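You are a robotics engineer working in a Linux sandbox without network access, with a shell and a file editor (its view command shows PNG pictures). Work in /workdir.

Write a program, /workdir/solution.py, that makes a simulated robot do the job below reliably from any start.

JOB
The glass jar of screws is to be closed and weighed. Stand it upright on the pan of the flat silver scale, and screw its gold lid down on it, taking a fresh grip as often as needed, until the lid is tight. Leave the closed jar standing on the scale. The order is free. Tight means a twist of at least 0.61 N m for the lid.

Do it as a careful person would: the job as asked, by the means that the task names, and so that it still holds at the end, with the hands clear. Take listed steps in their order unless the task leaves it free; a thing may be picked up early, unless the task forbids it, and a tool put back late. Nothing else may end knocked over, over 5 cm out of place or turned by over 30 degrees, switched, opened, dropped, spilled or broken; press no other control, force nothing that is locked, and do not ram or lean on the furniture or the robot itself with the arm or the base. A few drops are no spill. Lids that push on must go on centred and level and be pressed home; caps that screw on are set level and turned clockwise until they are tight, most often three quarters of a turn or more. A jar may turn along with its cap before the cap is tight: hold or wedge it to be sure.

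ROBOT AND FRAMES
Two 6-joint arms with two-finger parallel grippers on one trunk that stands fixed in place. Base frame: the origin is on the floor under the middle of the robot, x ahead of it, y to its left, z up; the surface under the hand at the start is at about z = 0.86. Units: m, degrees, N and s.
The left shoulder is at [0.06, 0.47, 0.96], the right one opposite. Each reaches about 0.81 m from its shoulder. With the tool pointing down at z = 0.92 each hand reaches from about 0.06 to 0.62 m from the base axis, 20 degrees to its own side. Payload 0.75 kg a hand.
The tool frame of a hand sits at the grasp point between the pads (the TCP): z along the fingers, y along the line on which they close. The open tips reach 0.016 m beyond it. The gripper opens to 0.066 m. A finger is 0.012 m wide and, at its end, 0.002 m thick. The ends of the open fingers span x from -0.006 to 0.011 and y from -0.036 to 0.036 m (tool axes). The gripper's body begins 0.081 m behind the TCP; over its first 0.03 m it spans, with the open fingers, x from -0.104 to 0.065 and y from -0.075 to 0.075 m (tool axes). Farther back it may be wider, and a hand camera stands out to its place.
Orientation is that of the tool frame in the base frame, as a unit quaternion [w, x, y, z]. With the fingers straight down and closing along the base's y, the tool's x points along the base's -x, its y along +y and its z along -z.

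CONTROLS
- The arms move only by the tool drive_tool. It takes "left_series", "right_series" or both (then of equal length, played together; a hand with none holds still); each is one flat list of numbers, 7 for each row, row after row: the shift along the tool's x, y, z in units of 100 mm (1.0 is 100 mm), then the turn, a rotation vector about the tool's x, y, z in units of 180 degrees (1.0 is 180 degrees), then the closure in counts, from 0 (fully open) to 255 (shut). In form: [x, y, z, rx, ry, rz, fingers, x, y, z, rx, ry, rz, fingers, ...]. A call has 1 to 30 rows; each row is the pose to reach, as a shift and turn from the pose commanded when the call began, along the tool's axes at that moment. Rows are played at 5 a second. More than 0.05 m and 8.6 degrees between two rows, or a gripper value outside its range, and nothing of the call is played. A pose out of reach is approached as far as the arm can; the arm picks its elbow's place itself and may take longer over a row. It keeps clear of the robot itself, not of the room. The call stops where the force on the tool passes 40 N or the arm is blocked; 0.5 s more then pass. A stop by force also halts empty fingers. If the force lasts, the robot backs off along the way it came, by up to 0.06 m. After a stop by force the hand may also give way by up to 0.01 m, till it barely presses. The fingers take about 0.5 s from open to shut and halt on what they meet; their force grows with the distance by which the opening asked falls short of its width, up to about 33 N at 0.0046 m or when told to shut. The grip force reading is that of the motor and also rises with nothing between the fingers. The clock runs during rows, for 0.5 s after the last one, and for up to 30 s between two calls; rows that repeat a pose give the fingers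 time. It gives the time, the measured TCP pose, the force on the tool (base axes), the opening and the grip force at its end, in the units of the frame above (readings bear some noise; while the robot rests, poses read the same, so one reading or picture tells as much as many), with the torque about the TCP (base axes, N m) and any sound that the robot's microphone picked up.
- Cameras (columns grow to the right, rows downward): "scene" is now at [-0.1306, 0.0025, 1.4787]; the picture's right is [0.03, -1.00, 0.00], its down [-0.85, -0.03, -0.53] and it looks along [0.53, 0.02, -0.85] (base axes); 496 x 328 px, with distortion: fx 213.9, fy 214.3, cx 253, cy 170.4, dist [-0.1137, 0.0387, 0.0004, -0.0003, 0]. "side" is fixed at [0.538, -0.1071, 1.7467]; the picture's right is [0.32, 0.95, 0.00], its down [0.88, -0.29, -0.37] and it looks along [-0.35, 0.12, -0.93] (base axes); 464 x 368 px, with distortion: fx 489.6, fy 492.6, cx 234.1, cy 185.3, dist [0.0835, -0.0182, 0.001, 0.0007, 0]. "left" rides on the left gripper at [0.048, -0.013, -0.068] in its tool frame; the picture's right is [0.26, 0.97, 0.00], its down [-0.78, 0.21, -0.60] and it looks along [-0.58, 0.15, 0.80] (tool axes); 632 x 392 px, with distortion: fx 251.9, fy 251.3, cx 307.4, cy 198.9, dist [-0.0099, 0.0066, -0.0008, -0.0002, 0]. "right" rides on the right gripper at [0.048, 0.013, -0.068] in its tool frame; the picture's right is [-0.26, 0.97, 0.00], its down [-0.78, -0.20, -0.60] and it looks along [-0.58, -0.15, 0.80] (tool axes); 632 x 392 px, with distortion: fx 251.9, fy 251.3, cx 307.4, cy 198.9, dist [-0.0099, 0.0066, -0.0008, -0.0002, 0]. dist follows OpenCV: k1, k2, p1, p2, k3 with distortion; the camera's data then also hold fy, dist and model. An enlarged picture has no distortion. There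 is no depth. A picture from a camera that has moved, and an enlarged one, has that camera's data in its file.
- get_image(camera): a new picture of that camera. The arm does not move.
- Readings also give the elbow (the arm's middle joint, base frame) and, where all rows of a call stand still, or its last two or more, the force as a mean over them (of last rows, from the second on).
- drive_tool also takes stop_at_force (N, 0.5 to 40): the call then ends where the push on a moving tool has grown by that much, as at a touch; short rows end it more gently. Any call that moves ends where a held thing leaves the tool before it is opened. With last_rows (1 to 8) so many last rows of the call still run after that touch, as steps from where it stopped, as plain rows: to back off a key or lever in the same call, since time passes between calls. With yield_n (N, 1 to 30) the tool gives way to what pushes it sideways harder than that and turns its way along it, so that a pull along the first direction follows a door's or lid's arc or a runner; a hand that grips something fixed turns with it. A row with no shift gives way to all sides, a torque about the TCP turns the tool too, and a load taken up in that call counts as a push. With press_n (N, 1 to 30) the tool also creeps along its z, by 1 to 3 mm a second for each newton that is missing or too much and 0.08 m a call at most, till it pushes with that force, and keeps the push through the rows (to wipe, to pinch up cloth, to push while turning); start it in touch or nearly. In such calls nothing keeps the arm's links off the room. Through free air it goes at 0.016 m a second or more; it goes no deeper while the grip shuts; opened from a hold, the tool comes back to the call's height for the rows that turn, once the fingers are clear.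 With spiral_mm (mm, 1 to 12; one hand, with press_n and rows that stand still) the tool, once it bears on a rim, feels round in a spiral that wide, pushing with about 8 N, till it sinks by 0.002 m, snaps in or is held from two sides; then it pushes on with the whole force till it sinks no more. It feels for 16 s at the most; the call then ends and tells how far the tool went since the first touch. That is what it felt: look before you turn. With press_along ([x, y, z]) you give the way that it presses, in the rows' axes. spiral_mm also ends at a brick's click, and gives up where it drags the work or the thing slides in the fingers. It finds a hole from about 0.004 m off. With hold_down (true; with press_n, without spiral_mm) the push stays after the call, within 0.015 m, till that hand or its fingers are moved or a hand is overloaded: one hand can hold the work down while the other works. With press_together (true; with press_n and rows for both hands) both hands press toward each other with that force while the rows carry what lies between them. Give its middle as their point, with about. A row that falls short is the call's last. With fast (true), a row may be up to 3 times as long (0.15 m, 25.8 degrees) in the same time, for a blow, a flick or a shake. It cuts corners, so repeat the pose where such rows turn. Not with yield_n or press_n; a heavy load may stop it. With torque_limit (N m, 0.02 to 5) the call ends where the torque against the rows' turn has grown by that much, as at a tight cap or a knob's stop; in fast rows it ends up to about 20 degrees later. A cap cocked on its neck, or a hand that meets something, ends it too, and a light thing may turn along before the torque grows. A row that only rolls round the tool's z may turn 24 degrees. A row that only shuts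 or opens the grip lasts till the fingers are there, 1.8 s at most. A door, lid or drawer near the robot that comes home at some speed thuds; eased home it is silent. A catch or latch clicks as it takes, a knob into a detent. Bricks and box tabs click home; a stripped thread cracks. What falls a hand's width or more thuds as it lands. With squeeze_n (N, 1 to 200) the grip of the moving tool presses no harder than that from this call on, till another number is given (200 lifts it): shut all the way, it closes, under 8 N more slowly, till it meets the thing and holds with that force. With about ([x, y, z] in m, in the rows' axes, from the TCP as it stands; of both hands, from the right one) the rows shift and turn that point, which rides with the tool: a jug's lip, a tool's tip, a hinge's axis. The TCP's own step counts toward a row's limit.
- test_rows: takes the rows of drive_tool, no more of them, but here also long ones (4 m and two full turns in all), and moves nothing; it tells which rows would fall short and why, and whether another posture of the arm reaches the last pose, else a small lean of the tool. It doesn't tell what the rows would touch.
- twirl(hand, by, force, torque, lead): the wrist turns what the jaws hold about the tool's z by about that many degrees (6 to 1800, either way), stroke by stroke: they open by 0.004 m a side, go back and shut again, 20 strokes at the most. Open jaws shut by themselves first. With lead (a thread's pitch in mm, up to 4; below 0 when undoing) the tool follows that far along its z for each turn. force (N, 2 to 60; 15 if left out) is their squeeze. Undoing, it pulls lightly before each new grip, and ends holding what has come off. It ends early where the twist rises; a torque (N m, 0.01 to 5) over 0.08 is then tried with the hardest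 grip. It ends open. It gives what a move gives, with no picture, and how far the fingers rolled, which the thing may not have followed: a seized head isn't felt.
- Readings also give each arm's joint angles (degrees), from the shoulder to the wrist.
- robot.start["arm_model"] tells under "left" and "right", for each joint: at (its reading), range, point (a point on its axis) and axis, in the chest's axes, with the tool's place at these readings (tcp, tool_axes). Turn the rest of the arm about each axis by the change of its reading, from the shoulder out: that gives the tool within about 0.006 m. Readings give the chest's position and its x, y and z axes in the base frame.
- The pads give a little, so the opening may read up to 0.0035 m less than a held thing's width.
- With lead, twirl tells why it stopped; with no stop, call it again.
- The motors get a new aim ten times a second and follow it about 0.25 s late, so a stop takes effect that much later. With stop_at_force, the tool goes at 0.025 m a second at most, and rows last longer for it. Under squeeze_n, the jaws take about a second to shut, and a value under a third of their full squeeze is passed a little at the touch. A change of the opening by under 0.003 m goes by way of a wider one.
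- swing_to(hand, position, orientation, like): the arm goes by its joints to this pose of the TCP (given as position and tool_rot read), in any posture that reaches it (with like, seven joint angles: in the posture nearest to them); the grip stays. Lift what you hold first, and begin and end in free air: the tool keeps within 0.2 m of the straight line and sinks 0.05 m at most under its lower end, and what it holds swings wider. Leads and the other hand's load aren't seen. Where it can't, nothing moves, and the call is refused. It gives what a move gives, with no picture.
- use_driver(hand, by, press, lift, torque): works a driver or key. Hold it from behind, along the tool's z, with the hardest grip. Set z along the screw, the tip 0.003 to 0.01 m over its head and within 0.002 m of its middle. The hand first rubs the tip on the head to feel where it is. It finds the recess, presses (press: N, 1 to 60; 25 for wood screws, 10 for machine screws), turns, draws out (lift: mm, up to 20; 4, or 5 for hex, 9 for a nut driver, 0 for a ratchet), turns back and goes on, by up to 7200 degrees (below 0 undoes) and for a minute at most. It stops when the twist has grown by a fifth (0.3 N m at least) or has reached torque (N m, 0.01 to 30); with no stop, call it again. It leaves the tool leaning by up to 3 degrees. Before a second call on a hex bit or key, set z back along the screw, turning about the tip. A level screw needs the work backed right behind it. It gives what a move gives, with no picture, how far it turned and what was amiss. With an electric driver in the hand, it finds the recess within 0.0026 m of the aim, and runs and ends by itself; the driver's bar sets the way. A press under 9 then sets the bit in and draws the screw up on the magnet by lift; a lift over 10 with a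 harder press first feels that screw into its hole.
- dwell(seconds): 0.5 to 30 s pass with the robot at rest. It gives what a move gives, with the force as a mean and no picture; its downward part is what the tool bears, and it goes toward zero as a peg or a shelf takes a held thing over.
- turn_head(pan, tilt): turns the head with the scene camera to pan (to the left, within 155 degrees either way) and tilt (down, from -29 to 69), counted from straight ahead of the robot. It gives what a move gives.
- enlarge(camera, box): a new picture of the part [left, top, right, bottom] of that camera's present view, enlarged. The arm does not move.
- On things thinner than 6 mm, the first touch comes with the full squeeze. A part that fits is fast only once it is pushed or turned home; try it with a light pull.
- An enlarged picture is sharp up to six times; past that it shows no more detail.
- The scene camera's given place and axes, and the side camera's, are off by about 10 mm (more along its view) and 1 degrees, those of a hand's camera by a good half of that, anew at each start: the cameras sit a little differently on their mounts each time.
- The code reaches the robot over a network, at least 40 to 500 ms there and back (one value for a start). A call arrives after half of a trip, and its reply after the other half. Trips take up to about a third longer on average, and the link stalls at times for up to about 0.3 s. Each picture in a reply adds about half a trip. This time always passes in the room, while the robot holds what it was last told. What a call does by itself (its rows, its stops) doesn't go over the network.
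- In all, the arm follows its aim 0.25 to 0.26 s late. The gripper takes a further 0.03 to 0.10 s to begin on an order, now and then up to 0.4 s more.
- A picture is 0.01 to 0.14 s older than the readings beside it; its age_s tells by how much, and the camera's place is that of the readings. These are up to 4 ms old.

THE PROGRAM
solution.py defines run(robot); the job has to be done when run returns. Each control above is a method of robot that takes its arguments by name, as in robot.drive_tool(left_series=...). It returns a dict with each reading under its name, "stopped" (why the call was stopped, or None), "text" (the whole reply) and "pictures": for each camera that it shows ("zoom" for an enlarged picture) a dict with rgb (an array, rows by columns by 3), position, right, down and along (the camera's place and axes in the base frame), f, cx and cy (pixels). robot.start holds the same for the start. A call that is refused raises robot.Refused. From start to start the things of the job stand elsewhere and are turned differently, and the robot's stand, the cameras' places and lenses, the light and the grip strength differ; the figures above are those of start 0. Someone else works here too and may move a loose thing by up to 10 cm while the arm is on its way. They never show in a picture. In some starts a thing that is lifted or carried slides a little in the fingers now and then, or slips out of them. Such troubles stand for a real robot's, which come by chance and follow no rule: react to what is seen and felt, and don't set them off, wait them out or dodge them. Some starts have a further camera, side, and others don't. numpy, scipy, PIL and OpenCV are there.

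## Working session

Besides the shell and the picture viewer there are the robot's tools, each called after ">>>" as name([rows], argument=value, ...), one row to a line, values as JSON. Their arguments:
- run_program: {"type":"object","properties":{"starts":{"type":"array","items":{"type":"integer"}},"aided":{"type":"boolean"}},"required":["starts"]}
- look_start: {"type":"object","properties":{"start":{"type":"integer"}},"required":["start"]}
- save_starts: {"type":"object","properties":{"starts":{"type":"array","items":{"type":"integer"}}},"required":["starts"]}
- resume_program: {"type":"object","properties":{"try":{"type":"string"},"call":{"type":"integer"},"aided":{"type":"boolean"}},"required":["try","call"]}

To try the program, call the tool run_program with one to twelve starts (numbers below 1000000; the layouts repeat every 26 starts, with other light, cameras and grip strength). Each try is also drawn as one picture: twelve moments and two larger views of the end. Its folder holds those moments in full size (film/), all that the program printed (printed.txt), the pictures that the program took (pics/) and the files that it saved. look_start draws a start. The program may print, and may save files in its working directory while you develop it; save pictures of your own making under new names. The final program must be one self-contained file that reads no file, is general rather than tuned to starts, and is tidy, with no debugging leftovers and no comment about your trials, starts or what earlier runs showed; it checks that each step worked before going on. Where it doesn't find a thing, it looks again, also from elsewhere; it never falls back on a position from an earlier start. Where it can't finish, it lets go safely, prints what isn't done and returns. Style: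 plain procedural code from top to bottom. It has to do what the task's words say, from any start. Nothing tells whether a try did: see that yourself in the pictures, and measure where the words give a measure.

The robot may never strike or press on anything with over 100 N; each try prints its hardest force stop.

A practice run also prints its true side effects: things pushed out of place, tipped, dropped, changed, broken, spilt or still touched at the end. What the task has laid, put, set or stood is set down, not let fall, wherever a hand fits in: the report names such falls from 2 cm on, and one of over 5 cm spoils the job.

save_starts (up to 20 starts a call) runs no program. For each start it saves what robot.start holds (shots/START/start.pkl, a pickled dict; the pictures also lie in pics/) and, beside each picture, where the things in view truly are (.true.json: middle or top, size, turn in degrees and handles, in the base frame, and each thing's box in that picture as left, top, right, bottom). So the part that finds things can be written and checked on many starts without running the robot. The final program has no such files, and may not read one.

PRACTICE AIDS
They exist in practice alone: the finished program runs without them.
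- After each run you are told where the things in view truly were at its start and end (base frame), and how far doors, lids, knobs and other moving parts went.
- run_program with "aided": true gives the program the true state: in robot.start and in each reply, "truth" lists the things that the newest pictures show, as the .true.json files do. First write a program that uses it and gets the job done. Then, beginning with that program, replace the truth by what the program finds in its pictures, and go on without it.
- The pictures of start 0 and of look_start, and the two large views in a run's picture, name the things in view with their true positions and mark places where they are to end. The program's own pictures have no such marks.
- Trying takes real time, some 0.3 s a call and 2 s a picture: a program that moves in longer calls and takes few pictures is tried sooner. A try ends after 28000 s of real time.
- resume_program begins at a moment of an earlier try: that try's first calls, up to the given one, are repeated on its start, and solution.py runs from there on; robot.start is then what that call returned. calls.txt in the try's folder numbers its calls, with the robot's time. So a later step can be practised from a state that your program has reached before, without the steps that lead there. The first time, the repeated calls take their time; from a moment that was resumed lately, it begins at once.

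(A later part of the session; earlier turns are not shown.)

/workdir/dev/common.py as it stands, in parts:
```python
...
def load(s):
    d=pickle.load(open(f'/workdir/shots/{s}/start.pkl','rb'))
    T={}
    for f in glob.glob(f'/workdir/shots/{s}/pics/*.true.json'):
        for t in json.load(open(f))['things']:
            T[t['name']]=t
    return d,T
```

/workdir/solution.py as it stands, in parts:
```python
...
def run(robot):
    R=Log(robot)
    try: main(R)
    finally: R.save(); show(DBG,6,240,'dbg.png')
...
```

```bash
cd /workdir/dev; grep -n "look left" ../runs/007_start2/out.txt; cat > p1.py <<'E'
"""Close the jar of screws and stand it on the scale.

The left hand holds the jar on the bench from the side while the right hand screws the lid on
from above; then the left hand carries the jar to the pan. Each stage begins with a fresh look
at the bench, so a thing that was moved or that slipped is simply taken up where it now is.
Lengths are in metres and angles in degrees, except for joints and rotation vectors (radians).
"""
import cv2
import numpy as np
from scipy.ndimage import map_coordinates
from scipy.spatial.transform import Rotation

# The things. Shapes are cylinders (radius, height); heights are those of their middles.
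BENCH = 0.86
LID = (0.0255, 0.014)
COLLAR = (0.0255, 0.0015)           # the gold ring under the jar's neck
LID_LYING = 0.0075                  # over what the lid lies on
COLLAR_HEIGHT = 0.077               # over the jar's foot, as are the next two
RIM_HEIGHT = 0.093
LID_CLOSED = 0.090
SCALE_HALF = np.array([0.11, 0.085])
SCALE_HEIGHT = 0.018
PAN = np.array([0.018, 0.0, 0.0])   # from the scale's middle, as are the next two
BUTTON = np.array([-0.086, -0.055, 0.0])
DISPLAY = np.array([-0.086, 0.0, 0.0])
TWIST_WANTED = 0.90                 # N m as the wrist reads it, its own friction included
TWIST_ENOUGH = 0.76

# The robot.
UP = np.array([0.0, 0.0, 1.0])
FINGERS_DOWN = np.diag([-1.0, 1.0, -1.0])
SHOULDER = {'left': np.array([0.06, 0.47, 0.96]), 'right': np.array([0.06, -0.47, 0.96])}
JOINTS = [0, 1, 3, 4, 5, 6]
WRIST_REACH = 0.585
WRIST_TO_TCP = 0.2
SIDE_TILT = 75                      # of the left hand, from straight down
TRAVEL = BENCH + 0.15
PADS = np.array([0.001, 0.0, 0.0115])   # where the middle of a held lid is, in tool axes
FINGER_EDGES = [((0.0080, 0.0025, 0.0145), (0.0122, 0.0109, -0.0055), 12),
                ((-0.0010, 0.0, 0.0160), (0.0070, 0.0, 0.0160), 8),
                ((-0.0146, 0.0034, -0.0195), (-0.0024, 0.0, 0.0145), 12)]
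OPEN, SHUT = 0, 255


# ---------------------------------------------------------------- geometry

def check(condition, trouble):
    if not condition:
        raise RuntimeError(trouble)


def length(vector):
    return np.linalg.norm(vector, axis=-1)


def unit(vector):
    return vector / length(vector)[..., None]


def turn(vector):
    return Rotation.from_rotvec(vector).as_matrix()


def turn_of(matrix):
    return Rotation.from_matrix(matrix).as_rotvec()


def yawed(angle):
    return turn(UP * np.radians(angle))


def squared_up(matrix):
    left, _, right = np.linalg.svd(matrix)
    return left @ right


def bearing(vector):
    return np.degrees(np.arctan2(vector[1], vector[0]))


def slope(axis):
    return np.degrees(np.arccos(np.clip(axis[2], -1, 1)))


def at_height(point, height):
    return np.array([point[0], point[1], height])


def arm_axes(hand, point):
    """Outward, sideways and up for the arm that reaches to the point."""
    return yawed(bearing(point - SHOULDER[hand]))


def from_shoulder(hand, angle, distance, height):
    return at_height(SHOULDER[hand] + distance * yawed(angle)[:, 0], height)


# ---------------------------------------------------------------- the arms

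def forward(model, joints):
    """The tool's place, axes and Jacobian at these joint angles."""
    axes, origin, hinges = np.eye(3), UP * SHOULDER['left'], []
    for index, angle in zip(JOINTS, joints):
        axis, point = unit(np.array(model['axis'][index])), np.array(model['point'][index])
        hinges.append((axes @ axis, axes @ point + origin))
        step = turn(axis * (angle - np.radians(model['at'][index])))
        origin, axes = origin + axes @ (point - step @ point), axes @ step
    place = axes @ model['tcp'] + origin
    jacobian = np.array([np.r_[np.cross(axis, place - point), axis] for axis, point in hinges]).T
    return place, axes @ squared_up(np.transpose(model['tool_axes'])), jacobian


def inverse(model, place, axes, joints):
    for _ in range(30):
        got_place, got_axes, jacobian = forward(model, joints)
        error = np.r_[place - got_place, turn_of(axes @ got_axes.T)]
        if np.abs(error).max() < 1e-5:
            break
        step = jacobian.T @ np.linalg.solve(jacobian @ jacobian.T + 1e-5 * np.eye(6), error)
        joints = joints + np.clip(step, -0.3, 0.3)
    return joints


def read_pose(bot, hand):
    reply = bot['reply']
    return np.array(reply[hand + '_position']), Rotation.from_quat(np.roll(reply[hand + '_tool_rot'], -1)).as_matrix()


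def pose(bot, hand):
    """The tool's pose, put right by the lean that its camera has shown."""
    place, axes = read_pose(bot, hand)
    arm = arm_axes(hand, place)
    return place, arm @ bot['lean'][hand] @ arm.T @ axes


def opening(bot, hand):
    return bot['reply'][hand + '_gripper_width']


def sag_and_play(joints):
    """A joint moves only when its command leads by more than the play, to either side of the sag."""
    lever = np.sin(joints[1] + 0.2)
    return (np.radians([0, -0.8 - 1.05 * lever, -0.3, 0, -0.1, 0]),
            np.radians([0.12, 0.74 + 0.54 * lever, 0.38, 0.14, 0.26, 0.15]))


def joints_and_lead(bot, hand):
    """The joint angles, and how far their commands lead beyond the sag, told by the motors' effort."""
    reply, model = bot['reply'], bot['model'][hand]
    place, axes = read_pose(bot, hand)
    joints = inverse(model, place, axes, np.radians(reply[hand + '_joint angles'])[JOINTS])
    force = np.array(reply[hand + '_force'])
    torque = reply[hand + '_ft_torque'] - np.cross(WRIST_TO_TCP * axes[:, 2], force)
    effort = forward(model, joints)[2].T @ np.r_[force, torque] - [0, 0.7, 0.2, 0, 0, 0]
    return joints, -effort * np.radians([0.39, 0.39, 0.3, 1.3, 0.75, 4.0])


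def drive(bot, hand, rows, **options):
    """Play rows of shift (m) and turn (radians); returns why the call stopped, or None."""
    series = [np.r_[row[:3] * 10, row[3:] / np.pi, bot['closure'][hand]] for row in np.array(rows, float)]
    bot['reply'] = bot['robot'].drive_tool(**{hand + '_series': np.ravel(series).tolist()}, **options)
    return bot['reply']['stopped']


def command_joints(bot, hand, path):
    """Take the command along a path of joint angles that begins at the present command."""
    poses = [forward(bot['model'][hand], joints + sag_and_play(joints)[0])[:2] for joints in path + path[-1:]]
    for first in range(0, len(poses) - 1, 30):
        start, start_axes = poses[first]
        stopped = drive(bot, hand, [np.r_[start_axes.T @ (place - start), turn_of(start_axes.T @ axes)]
                                    for place, axes in poses[first + 1:first + 31]])
        check(not stopped, f'the {hand} arm stopped: {stopped}')


def relax(bot, hand):
    """Take the strain out of the arm, so that it neither creeps nor springs when it lets go."""
    joints, lead = joints_and_lead(bot, hand)
    command_joints(bot, hand, [joints + lead, joints + lead / 2, joints])
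    say('relax', hand, np.degrees(lead).round(2), '->', np.degrees(joints_and_lead(bot, hand)[1]).round(2))  #D


def tilt_to_reach(hand, place):
    """The least outward tilt from straight down with which the tool gets to the place."""
    out, _, up = arm_axes(hand, place).T @ (place - SHOULDER[hand])
    tilts = np.radians(np.arange(0, 60, 0.5))
    wrist = np.hypot(out - WRIST_TO_TCP * np.sin(tilts), up + WRIST_TO_TCP * np.cos(tilts))
    return np.degrees(tilts[np.maximum(wrist, WRIST_REACH).argmin()])


def move(bot, hand, target, step=0.03):
    """Go round the shoulder to the target, ending in the hand's stance (outward tilt, wrist spin)."""
    place, axes = pose(bot, hand)
    tilt, spin = bot['stance'][hand]
    offsets = place - SHOULDER[hand], target - SHOULDER[hand]
    angles = Rotation.from_matrix(arm_axes(hand, place).T @ axes @ FINGERS_DOWN).as_euler('YXZ', degrees=True)
    start = np.r_[bearing(offsets[0]), length(offsets[0][:2]), place[2], angles]
    end = np.r_[bearing(offsets[1]), length(offsets[1][:2]), target[2], -max(tilt, tilt_to_reach(hand, target)), 0, -spin]
    count = int(max(1, length(target - place) / step, np.abs(end - start)[[0, 3, 4, 5]].sum() / 6)) + 1
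    joints, lead = joints_and_lead(bot, hand)
    path = [joints + lead]
    for knot in np.linspace(start, end, count + 1)[1:]:
        attitude = Rotation.from_euler('YXZ', knot[3:], degrees=True).as_matrix() @ FINGERS_DOWN
        ahead = inverse(bot['model'][hand], from_shoulder(hand, *knot[:3]),
                        yawed(knot[0]) @ bot['lean'][hand].T @ attitude, joints)
        play = sag_and_play(ahead)[1]
        lead = np.clip(lead + 20 * (ahead - joints), np.minimum(lead, -play), np.maximum(lead, play))
        if len(path) == 1:
            path.append(joints + lead)
        joints = ahead
        path.append(joints + lead)
    command_joints(bot, hand, path)
    miss = length(pose(bot, hand)[0] - target)
    say('  move', hand[0], target.round(3), 'err', ((pose(bot, hand)[0] - target) * 1000).round(1), 'q', np.round(bot['reply'][hand + '_joint angles'])[4:], v=1)  #D
    check(miss < 0.04, f'the {hand} hand did not get where it was sent')
    return miss


def settle(bot, hand, target, within=0.001, step=0.012):
    for _ in range(5):
        if move(bot, hand, target, step) < within:
            break


def set_fingers(bot, hand, closure):
    bot['closure'][hand] = closure
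    drive(bot, hand, np.zeros((1, 6)))
    say('fingers', hand, closure, opening(bot, hand), bot['reply'][hand + '_grasp_force'], bot['reply']['stopped'] or '')  #D
    return opening(bot, hand)


E
cat > p2.py <<'E'
# ---------------------------------------------------------------- pictures

def project(view, points):
    local = (points - view['position']) @ view['axes']
    depth = np.maximum(local[..., 2], 0.005)
    x, y = local[..., 0] / depth, local[..., 1] / depth
    if 'dist' in view:
        k1, k2, p1, p2, k3 = view['dist']
        r = np.minimum(x * x + y * y, 3)
        gain = 1 + r * (k1 + r * (k2 + r * k3))
        x, y = x * gain + 2 * p1 * x * y + p2 * (r + 2 * x * x), y * gain + p1 * (r + 2 * y * y) + 2 * p2 * x * y
    return np.stack([view['cx'] + view['f'] * x, view['cy'] + view.get('fy', view['f']) * y], -1)


def pixels_per_metre(view, point):
    return view['f'] / max((point - view['position']) @ view['axes'][:, 2], 0.02)


def along_ray(view, point, height):
    """The point at this height that the camera sees in line with the given one."""
    ray = point - view['position']
    return view['position'] + ray * (height - view['position'][2]) / ray[2]


def sample(image, pixels):
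    return map_coordinates(image, [pixels[..., 1], pixels[..., 0]], order=1, mode='nearest')


def greyness(view):
    return cv2.GaussianBlur(view['rgb'].astype(np.float32).mean(2), (0, 0), 0.7)


def colour_cast(picture):
    colours = picture['rgb'].reshape(-1, 3).astype(float)
    plain = colours[(colours.min(1) > 50) & (colours.max(1) < np.minimum(245, 1.5 * colours.min(1)))]
    return np.median(plain / plain.mean(1, keepdims=True), 0) if len(plain) else np.ones(3)


def goldness(picture, cast):
    rgb = cv2.GaussianBlur(picture['rgb'].astype(np.float32), (0, 0), 0.8) / np.float32(cast)
    return (np.minimum(rgb[..., 0], rgb[..., 1] * 1.15) - rgb[..., 2]) / (rgb.mean(2) + 100)


def find_edges(image, pixels, normals, reach):
    """Where the image rises most along each normal, and by how much."""
    offsets = np.arange(-reach - 1, reach + 1.1, 0.25)
    profiles = sample(image, pixels[:, None] + offsets[None, :, None] * normals[:, None])
    rises = profiles[:, 8:] - profiles[:, :-8]
    best = rises.argmax(1)
    return pixels + offsets[best + 4][:, None] * normals, rises.max(1) * ((best > 0) & (best < rises.shape[1] - 1))


def pull_to_edges(draw, values, spreads, edges, normals, weights, tolerance):
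    """Robust least squares: the values, expected near zero, with which draw(values) lies on the edges."""
    for _ in range(4):
        pixels = draw(values)
        misses = ((pixels - edges) * normals).sum(1)
        jacobian = np.array([((draw(values + nudge) - pixels) * normals).sum(1) for nudge in np.eye(6) * 1e-5]).T / 1e-5
        weighted = jacobian.T * weights / (1 + (misses / tolerance) ** 2)
        values = values - np.linalg.solve(weighted @ jacobian + np.diag(spreads ** -2), weighted @ misses + values / spreads ** 2)
    return values, np.abs(((draw(values) - edges) * normals).sum(1))


def camera_mount(picture, hand, width):
    """The hand camera's place and axes in the tool frame, fitted to the outline of the fingers."""
    side = 1 if hand == 'left' else -1
    axes = squared_up([[0.256 * side, -0.7756, -0.577], [0.9667, 0.2053 * side, 0.153 * side], [0, -0.5969, 0.8023]])
    place = np.array([0.0475, -0.0126 * side, -0.0678])
    view = dict(picture, position=place, axes=axes)
    points, tangents = [], []
    for finger in (-1, 1):
        for first, last, count in FINGER_EDGES:
            edge = (np.linspace(first, last, count) + [0, width / 2, 0]) * [1, finger, 1]
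            points += list(edge)
            tangents += [(edge[-1] - edge[0]) * finger / 100] * count
    points = np.array(points)
    normals = unit(project(view, points + tangents) - project(view, points))[:, ::-1] * [1, -1]
    grey = greyness(view)
    soft = cv2.GaussianBlur(np.clip(grey, 35, 75), (0, 0), 1.5)
    shifts = np.mgrid[-12:13, -12:13, -24:25:2].reshape(3, -1).T * 0.001 @ axes.T
    pixels = project(view, points - shifts[:, None])
    contrast = (sample(soft, pixels + 3 * normals) - sample(soft, pixels - 3 * normals)).sum(1)
    values = np.r_[shifts[contrast.argmax()], 0, 0, 0]

    def draw(values):
        return project(dict(view, position=place + values[:3], axes=axes @ turn(values[3:])), points)

    for reach in (5, 3, 2):
        edges, rises = find_edges(grey, draw(values), normals, reach)
        values, misses = pull_to_edges(draw, values, np.full(6, 0.02), edges, normals, rises > 15, reach / 5)
    say('mount', hand, (values[:3] * 1000).round(1), np.degrees(values[3:]).round(1), np.mean((rises > 15) & (misses < 0.6)))  #D
    check(np.mean((rises > 15) & (misses < 0.6)) > 0.6, f'the {hand} camera does not show its fingers')
    return place + values[:3], axes @ turn(values[3:])


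def close_up(bot, camera, point, radius):
    """An enlarged picture of what lies round the point, with its camera's pose and its goldness."""
    whole = bot['pictures'][camera]
    if camera in SHOULDER:
        place, axes = pose(bot, camera)
        mount_place, mount_axes = bot['mount'][camera]
        where = {'position': place + axes @ mount_place, 'axes': axes @ mount_axes}
    else:
        where = {'position': np.array(whole['position']), 'axes': np.c_[whole['right'], whole['down'], whole['along']]}
    whole = dict(whole, **where)
    size = np.array(whole['rgb'].shape[1::-1])
    half = min(radius * pixels_per_metre(whole, point), size[1] / 2)
    middle = np.clip(project(whole, point), half, size - half)
    box = np.r_[middle - half, middle + half].astype(int).tolist()
    picture = bot['robot'].enlarge(camera=camera, box=box)['pictures']['zoom']
    return dict(picture, gold=goldness(picture, bot['cast'][camera]), **where)


def outline(view, middle, axis, shape, count):
    """Points on a cylinder's outline as the camera sees it (from its middle), and their outward normals."""
    across = unit(np.cross(axis, [0.3, 0.9, 0.1]))
    angles = np.linspace(0, 2 * np.pi, 120, endpoint=False)[:, None]
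    circle = shape[0] * (np.cos(angles) * across + np.sin(angles) * np.cross(axis, across))
    points = np.vstack([circle + axis * shape[1] / 2, circle - axis * shape[1] / 2])
    pixels = project(view, middle + points)
    hull = cv2.convexHull(pixels.astype(np.float32), returnPoints=False)[:, 0]
    hull = np.r_[hull, hull[0]]
    sides = np.diff(pixels[hull], axis=0)
    run_up = np.r_[0, np.cumsum(length(sides))]
    marks = np.linspace(0, run_up[-1], count, endpoint=False)
    normals = unit(sides[np.searchsorted(run_up, marks, 'right') - 1])[:, ::-1] * [1, -1]
    return np.array([np.interp(marks, run_up, column) for column in points[hull].T]).T, normals


def seek_gold(view, guess, shape, span, depth):
    """The place near the guess where an upright gold cylinder suits the picture best."""
    points, normals = outline(view, guess, UP, shape, 40)
    ray = unit(guess - view['position'])
    across = unit(np.cross(ray, view['axes'][:, 1]))
    step = max(0.001, span / 20)
    grid = np.mgrid[-span:span + 1e-6:step, -span:span + 1e-6:step, -depth:depth + 1e-6:4 * step]
    places = guess + grid.reshape(3, -1).T @ [across, np.cross(ray, across), ray]
    pixels = project(view, places[:, None] + points)
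    gap = normals * max(1.5, step * pixels_per_metre(view, guess))
    contrast = sample(view['gold'], pixels - gap) - sample(view['gold'], pixels + gap)
    return places[np.clip(contrast, -0.08, 0.08).mean(1).argmax()]


def fit_gold(view, guess, shape, spreads):
    """Fit a cylinder to the gold outline: its middle, its axis and the share of the outline that was seen."""
    values = np.zeros(6)

    def draw(values):
        return project(view, guess + values[:3] + points @ turn(values[3:]).T)

    for reach in (0.003, 0.002, 0.0015, 0.001, 0.001):
        axes = turn(values[3:])
        points, normals = outline(view, guess + values[:3], axes[:, 2], shape, 90)
        points = points @ axes
        reach = max(2, reach * pixels_per_metre(view, guess))
        edges, rises = find_edges(-view['gold'], draw(values), normals, reach)
        weights = np.clip(rises / 0.05 - 0.4, 0, 1)
        values, misses = pull_to_edges(draw, values, np.array(spreads), edges, normals, weights, reach / 5)
    seen = (weights > 0.3) & (misses < reach / 2.5)
    dbg(view, draw(values), seen)  #D
    return guess + values[:3], turn(values[3:])[:, 2], seen.mean()


E
cat > p3.py <<'E'
# ---------------------------------------------------------------- finding the things

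def level_grid(middle, cell):
    """A level patch of points round the middle, to see a picture as if from straight above."""
    x, y = np.mgrid[-0.25:0.25:cell, -0.27:0.27:cell]
    return middle + np.stack([x, y, np.zeros_like(x)], -1)


def round_about(plan, radius):
    """For each cell of the plan, its values on a circle of that many cells."""
    angles = np.linspace(0, 2 * np.pi, 24, endpoint=False)
    shifts = np.rint(radius * np.c_[np.cos(angles), np.sin(angles)]).astype(int)
    return np.array([np.roll(plan, shift, (0, 1)) for shift in shifts])


def peaks(score, grid, least, count):
    score, found = cv2.GaussianBlur(score, (0, 0), 1), []
    while len(found) < count and score.max() > least:
        found.append(grid[np.unravel_index(score.argmax(), score.shape)])
        score[length(grid - found[-1]) < 0.03] = 0
    return found


def rectangle(half):
    """Points along the sides of a level rectangle, and their outward normals."""
    normals = np.repeat([[1, 0, 0], [0, 1, 0], [-1, 0, 0], [0, -1, 0]], 10, 0)
    along = np.cross(UP, normals) * np.tile(np.linspace(-0.8, 0.8, 10), 4)[:, None]
    return (normals + along) * np.r_[half, 0], normals


def find_scale(view, middle):
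    """The middle of the scale's top and its axes, from its dark button, its display and its rim; or None."""
    shade = np.log(greyness(view) + 10)
    grid = level_grid(at_height(middle, BENCH + SCALE_HEIGHT), 0.0015)
    plan = sample(shade, project(view, grid))
    darkness = np.clip(round_about(plan, 9.5) - round_about(plan, 5), -0.5, 0.5).mean(0) / 0.5
    display, display_out = rectangle([0.014, 0.032])
    rim, rim_out = rectangle(SCALE_HALF)
    rim = rim[:, None] + rim_out[:, None] * np.arange(-0.006, 0.0061, 0.0015)[:, None]
    best, found = 0.6, None
    for button in peaks(darkness, grid, 0.6, 6):
        for angle in range(0, 360, 2):
            axes = yawed(angle)
            centre = button - axes @ BUTTON
            outside, inside, across = (sample(shade, project(view, centre + points @ axes.T)) for points in
                                       (DISPLAY + display + 0.003 * display_out, DISPLAY + display - 0.003 * display_out, rim))
            score = (0.7 * np.clip((outside - inside) / 0.15, -1, 1).mean()
                     + 0.3 * np.clip(np.abs(np.diff(across)).max(1) / 0.08, 0, 1).mean())
            if score > best:
                best, found = score, (centre, axes)
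    say('scale', found and (found[0].round(3), round(bearing(found[1][:, 0]))), round(best, 2))  #D
    return found


def off_scale(scale, points):
    """How far the points lie outside the scale's outline (below zero inside it)."""
    beyond = np.abs(((points - scale[0]) @ scale[1])[..., :2]) - SCALE_HALF
    return length(np.maximum(beyond, 0)) + np.minimum(beyond.max(-1), 0)


def find_gold(bot, camera, view, middle, scale):
    """The round gold things in the view, as (share of the outline seen, name, the place of their foot)."""
    grid = level_grid(at_height(middle, BENCH + 0.05), 0.0015)
    plan = sample(view['gold'], project(view, grid))
    roundness = np.clip(round_about(cv2.dilate(plan, np.ones((4, 4))), 16) - round_about(plan, 27) - 0.04, 0, 0.06)
    found = []
    for spot in peaks(roundness.mean(0) / 0.06, grid, 0.5, 4):
        near, options = close_up(bot, camera, spot, 0.06), []
        for name, shape, height in (('lid', LID, LID_LYING), ('open jar', COLLAR, COLLAR_HEIGHT), ('capped jar', LID, LID_CLOSED)):
            ground = BENCH
            if scale and off_scale(scale, along_ray(near, spot, BENCH + SCALE_HEIGHT + height)) < 0:
                ground += SCALE_HEIGHT
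            guess = seek_gold(near, along_ray(near, spot, ground + height), shape, 0.014, 0.008)
            place, _, seen = fit_gold(near, guess, shape, [0.01] * 3 + [0.003] * 3)
            say('   ', name, place.round(3), round(seen, 2), v=1)  #D
            if abs(place[2] - ground - height) < 0.038:
                options.append((seen, name, at_height(along_ray(near, place, ground + height), ground)))
        found += sorted(options, key=lambda option: option[0])[-1:]
    return [option for option in found if option[0] > 0.55]


def bare_bench(view, middle, foot):
    """Points on the bench, and how far each is from its edge and from all but the thing that stands at foot."""
    cell = 0.005
    grid = level_grid(at_height(middle, BENCH), cell)
    pixels = project(view, grid)
    plan = np.log(sample(cv2.medianBlur(view['rgb'], 5).mean(2), pixels) + 10)
    bare = (cv2.morphologyEx(plan, cv2.MORPH_GRADIENT, np.ones((2, 2))) < 0.15) & (plan > np.median(plan) - 0.6)
    bare &= ((pixels > 0) & (pixels < view['rgb'].shape[1::-1])).all(-1)
    for hidden in np.linspace(foot, along_ray(view, foot + UP * COLLAR_HEIGHT, foot[2]), 8):
        bare |= length((grid - hidden)[..., :2]) < 0.04
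    parts = cv2.connectedComponents(bare.astype(np.uint8), connectivity=4)[1]
    bench = np.pad(parts == np.bincount(parts[bare]).argmax(), 1).astype(np.uint8)
    room = cv2.distanceTransform(bench, cv2.DIST_L2, 5)[1:-1, 1:-1] * cell
    keep('room', np.hstack([np.exp(plan), np.minimum(room, 0.06) * 4000])[::-1, ::-1])  #D
    return grid.reshape(-1, 3), room.ravel()


E
cat > dbgkit.py <<'E'
import numpy as np, cv2, pickle, re, traceback
np.set_printoptions(precision=4,suppress=True,linewidth=200)
G={'R':None,'print':False}; DBG=[]
def say(*a,v=0):
    R=G['R']; pre='' if R is None else '%d %.0fs'%(len(R.log)-1,R.now['clock'])
    if G['print']:
        if v<G['print']: print(*a)
        return
    for fn in ['all.txt']+([] if v else ['out.txt']):
        with open(fn,'a') as f: print(pre,*a,file=f)
def tr(v=0):
    R=G['R']
    if R and R.T: say('      T',*['%s %s y%s t%s z%s'%(n[-3:],R.T[n]['centre'],R.T[n]['yaw'],R.T[n]['tilt'],R.T[n]['foot_top_z']) for n in ['screw jar','lid'] if n in R.T],v=v)
def extra():
    return [l[:150] for l in G['R'].now['text'].split('\n') if not re.match(r'(left_|right_|chest|head|clock|\w+ joints allow)',l)]
def dbg(view,u,ok,S=200):
    m=(u.max(0)+u.min(0))/2; k=S/(np.ptp(u,axis=0).max()*1.45); M=np.array([[k,0,S/2-k*m[0]],[0,k,S/2-k*m[1]]])
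    im=cv2.warpAffine(np.ascontiguousarray(view['rgb'][:,:,::-1]),M,(S,S),flags=cv2.INTER_CUBIC)
    for a,o in zip(u,ok): cv2.circle(im,tuple(np.round((M[:,:2]@a+M[:,2])*16).astype(int).tolist()),9,(255,0,0) if o else (0,0,255),-1,cv2.LINE_AA,4)
    cv2.putText(im,str(len(G['R'].log)-1 if G['R'] else len(DBG)),(2,14),0,.5,(0,0,255)); DBG.append(im)
def keep(n,im): cv2.imwrite('%s_%s.png'%(n,len(G['R'].log)-1 if G['R'] else 0),np.clip(im,0,255).astype(np.uint8))
def sheet(out,cols=9):
    ims=list(DBG)
    if not ims: return
    while len(ims)%cols: ims.append(ims[0]*0)
    cv2.imwrite(out,np.vstack([np.hstack(ims[i:i+cols]) for i in range(0,len(ims),cols)]))
class Log:
    def __init__(s,robot):
        s.r=robot; s.start=robot.start; s.Refused=robot.Refused; s.log=[('start',{},robot.start)]; s.now=dict(robot.start); s.T={}; s._t(robot.start); G['R']=s
    def _t(s,r):
        for t in r.get('truth',[]) or []: s.T[t['name']]=t
    def __getattr__(s,n):
        def f(**k):
            r=getattr(s.r,n)(**k); s.log.append((n,k,r)); s._t(r)
            if 'clock' in r: s.now=r
            return r
        return f
def wrap(run):
    def f(robot):
        R=Log(robot)
        try: run(R)
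        except Exception: say(traceback.format_exc()); raise
        finally: pickle.dump(R.log,open('log.pkl','wb')); sheet('dbg.png')
    return f
E
cat > mk.py <<'E'
import sys,glob
src=''.join(open(f).read() for f in sorted(glob.glob('/workdir/dev/p[0-9].py')))
dev="import sys; sys.path.insert(0,'/workdir/dev')\nfrom dbgkit import say,tr,dbg,keep,wrap,extra\n"+src
open('/workdir/dev/sol.py','w').write(dev)
if sys.argv[1:]==['final']:
    open('/workdir/solution.py','w').write(''.join(l for l in src.splitlines(True) if not l.rstrip().endswith('#D')))
elif sys.argv[1:]==['dev']:
    open('/workdir/solution.py','w').write(dev+"\nrun=wrap(run)\n")
E
python3 mk.py; cat > t1.py <<'E'
import sol,dbgkit,glob,pickle,time
from sol import *
dbgkit.G['print']=2
ims=[]
for f in sorted(glob.glob('/workdir/runs/010_start*/log.pkl')):
    L=pickle.load(open(f,'rb')); cast=colour_cast(L[14][2]['pictures']['scene']); T={t['name']:t['centre'] for n,k,r in L for t in r.get('truth',[]) if 'centre' in t}
    print(f,[T.get(n) for n in('kitchen scale','screw jar','lid')])
    def V(i):
        p=L[i][2]['pictures']['zoom']; return dict(p,gold=goldness(p,cast),position=np.array(p['position']),axes=np.c_[p['right'],p['down'],p['along']])
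    t=time.time(); sc=find_scale(V(17),np.array([.4,.19,0]))
    if sc:
        x,y=np.mgrid[.13:-.13:-.001,.1:-.1:-.001]; P=sc[0]+np.stack([x,y,0*x],-1)@sc[1].T; u=project(V(17),P).astype(np.float32)
        im=cv2.remap(V(17)['rgb'][:,:,::-1],u[...,0],u[...,1],1)
        for p in list(rectangle(SCALE_HALF)[0])+list(DISPLAY+rectangle([.014,.032])[0]): im[round(130-p[0]*1000),round(100-p[1]*1000)]=(0,0,255)
        ims.append(im)
    sol.close_up=lambda *a:V(16)
    dbgkit.G['print']=1
    print([(round(a,2),b,c.round(3)) for a,b,c in find_gold(None,'scene',V(16),np.array([.4,-.03,0]),sc)],round(time.time()-t,1))
cv2.imwrite('a.png',np.hstack(ims))
E
python3 t1.py
```

```text
28:26 look left [ 0.3652 -0.1548  0.9411] ax [-2.4 -0.5] seek 0.96 ok 1.00 r 0.34
33:31 look left [ 0.3591 -0.1536  0.9393] ax [-2.4 -0.1] seek 0.99 ok 0.90 r 0.40
38:36 look left [ 0.3583 -0.1537  0.9399] ax [-3.   0.4] seek 0.92 ok 0.86 r 0.43
42:40 look left [ 0.3566 -0.1538  0.9396] ax [-2.8  0.2] seek 1.00 ok 0.91 r 0.43
/workdir/runs/010_start1/log.pkl [[0.45, 0.15, 0.869], [0.514, -0.104, 0.906], [0.35, -0.02, 0.867]]
scale (array([0.447, 0.168, 0.878]), 2) 0.98
[(np.float64(0.99), 'lid', array([ 0.348, -0.006,  0.86 ])), (np.float64(1.0), 'open jar', array([ 0.515, -0.089,  0.86 ]))] 0.5
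/workdir/runs/010_start16/log.pkl [[0.45, 0.1, 0.869], [0.429, -0.248, 0.906], [0.35, -0.07, 0.867]]
scale (array([0.432, 0.096, 0.878]), 2) 0.97
[(np.float64(1.0), 'lid', array([ 0.334, -0.077,  0.86 ])), (np.float64(0.64), 'open jar', array([ 0.416, -0.256,  0.86 ]))] 0.5
/workdir/runs/010_start21/log.pkl [[0.4, 0.15, 0.869], [0.417, 0.009, 0.906], [0.3, -0.02, 0.867]]
scale (array([0.41 , 0.167, 0.878]), 0) 0.97
[(np.float64(1.0), 'lid', array([ 0.31 , -0.005,  0.86 ])), (np.float64(1.0), 'open jar', array([0.43 , 0.025, 0.86 ]))] 0.3
/workdir/runs/010_start3/log.pkl [[0.4, 0.15, 0.869], [0.289, -0.159, 0.906], [0.3, -0.02, 0.867]]
scale (array([0.398, 0.158, 0.878]), 0) 0.94
[(np.float64(1.0), 'open jar', array([ 0.288, -0.147,  0.86 ])), (np.float64(1.0), 'lid', array([ 0.299, -0.01 ,  0.86 ]))] 0.3
/workdir/runs/010_start4/log.pkl [[0.4, 0.15, 0.869], [0.344, -0.19, 0.906], [0.3, -0.02, 0.867]]
scale (array([0.401, 0.135, 0.878]), -2) 0.94
[(np.float64(1.0), 'open jar', array([ 0.331, -0.196,  0.86 ])), (np.float64(1.0), 'lid', array([ 0.296, -0.029,  0.86 ]))] 0.3
/workdir/runs/010_start5/log.pkl [[0.4, 0.1, 0.869], [0.328, -0.248, 0.906], None]
scale (array([0.412, 0.092, 0.878]), 0) 0.99
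[(np.float64(1.0), 'lid', array([ 0.308, -0.078,  0.86 ]))] 0.3
/workdir/runs/010_start7/log.pkl [[0.4, 0.1, 0.869], [0.423, -0.081, 0.906], [0.3, -0.07, 0.867]]
scale (array([0.401, 0.089, 0.878]), 2) 0.98
[(np.float64(1.0), 'open jar', array([ 0.426, -0.092,  0.86 ])), (np.float64(1.0), 'lid', array([ 0.304, -0.084,  0.86 ]))] 0.3
/workdir/runs/010_start9/log.pkl [[0.4, 0.1, 0.869], [0.412, -0.213, 0.906], [0.3, -0.07, 0.867]]
scale (array([0.384, 0.105, 0.878]), 0) 0.98
[(np.float64(0.99), 'lid', array([ 0.284, -0.065,  0.86 ])), (np.float64(1.0), 'open jar', array([ 0.398, -0.208,  0.86 ]))] 0.3
```

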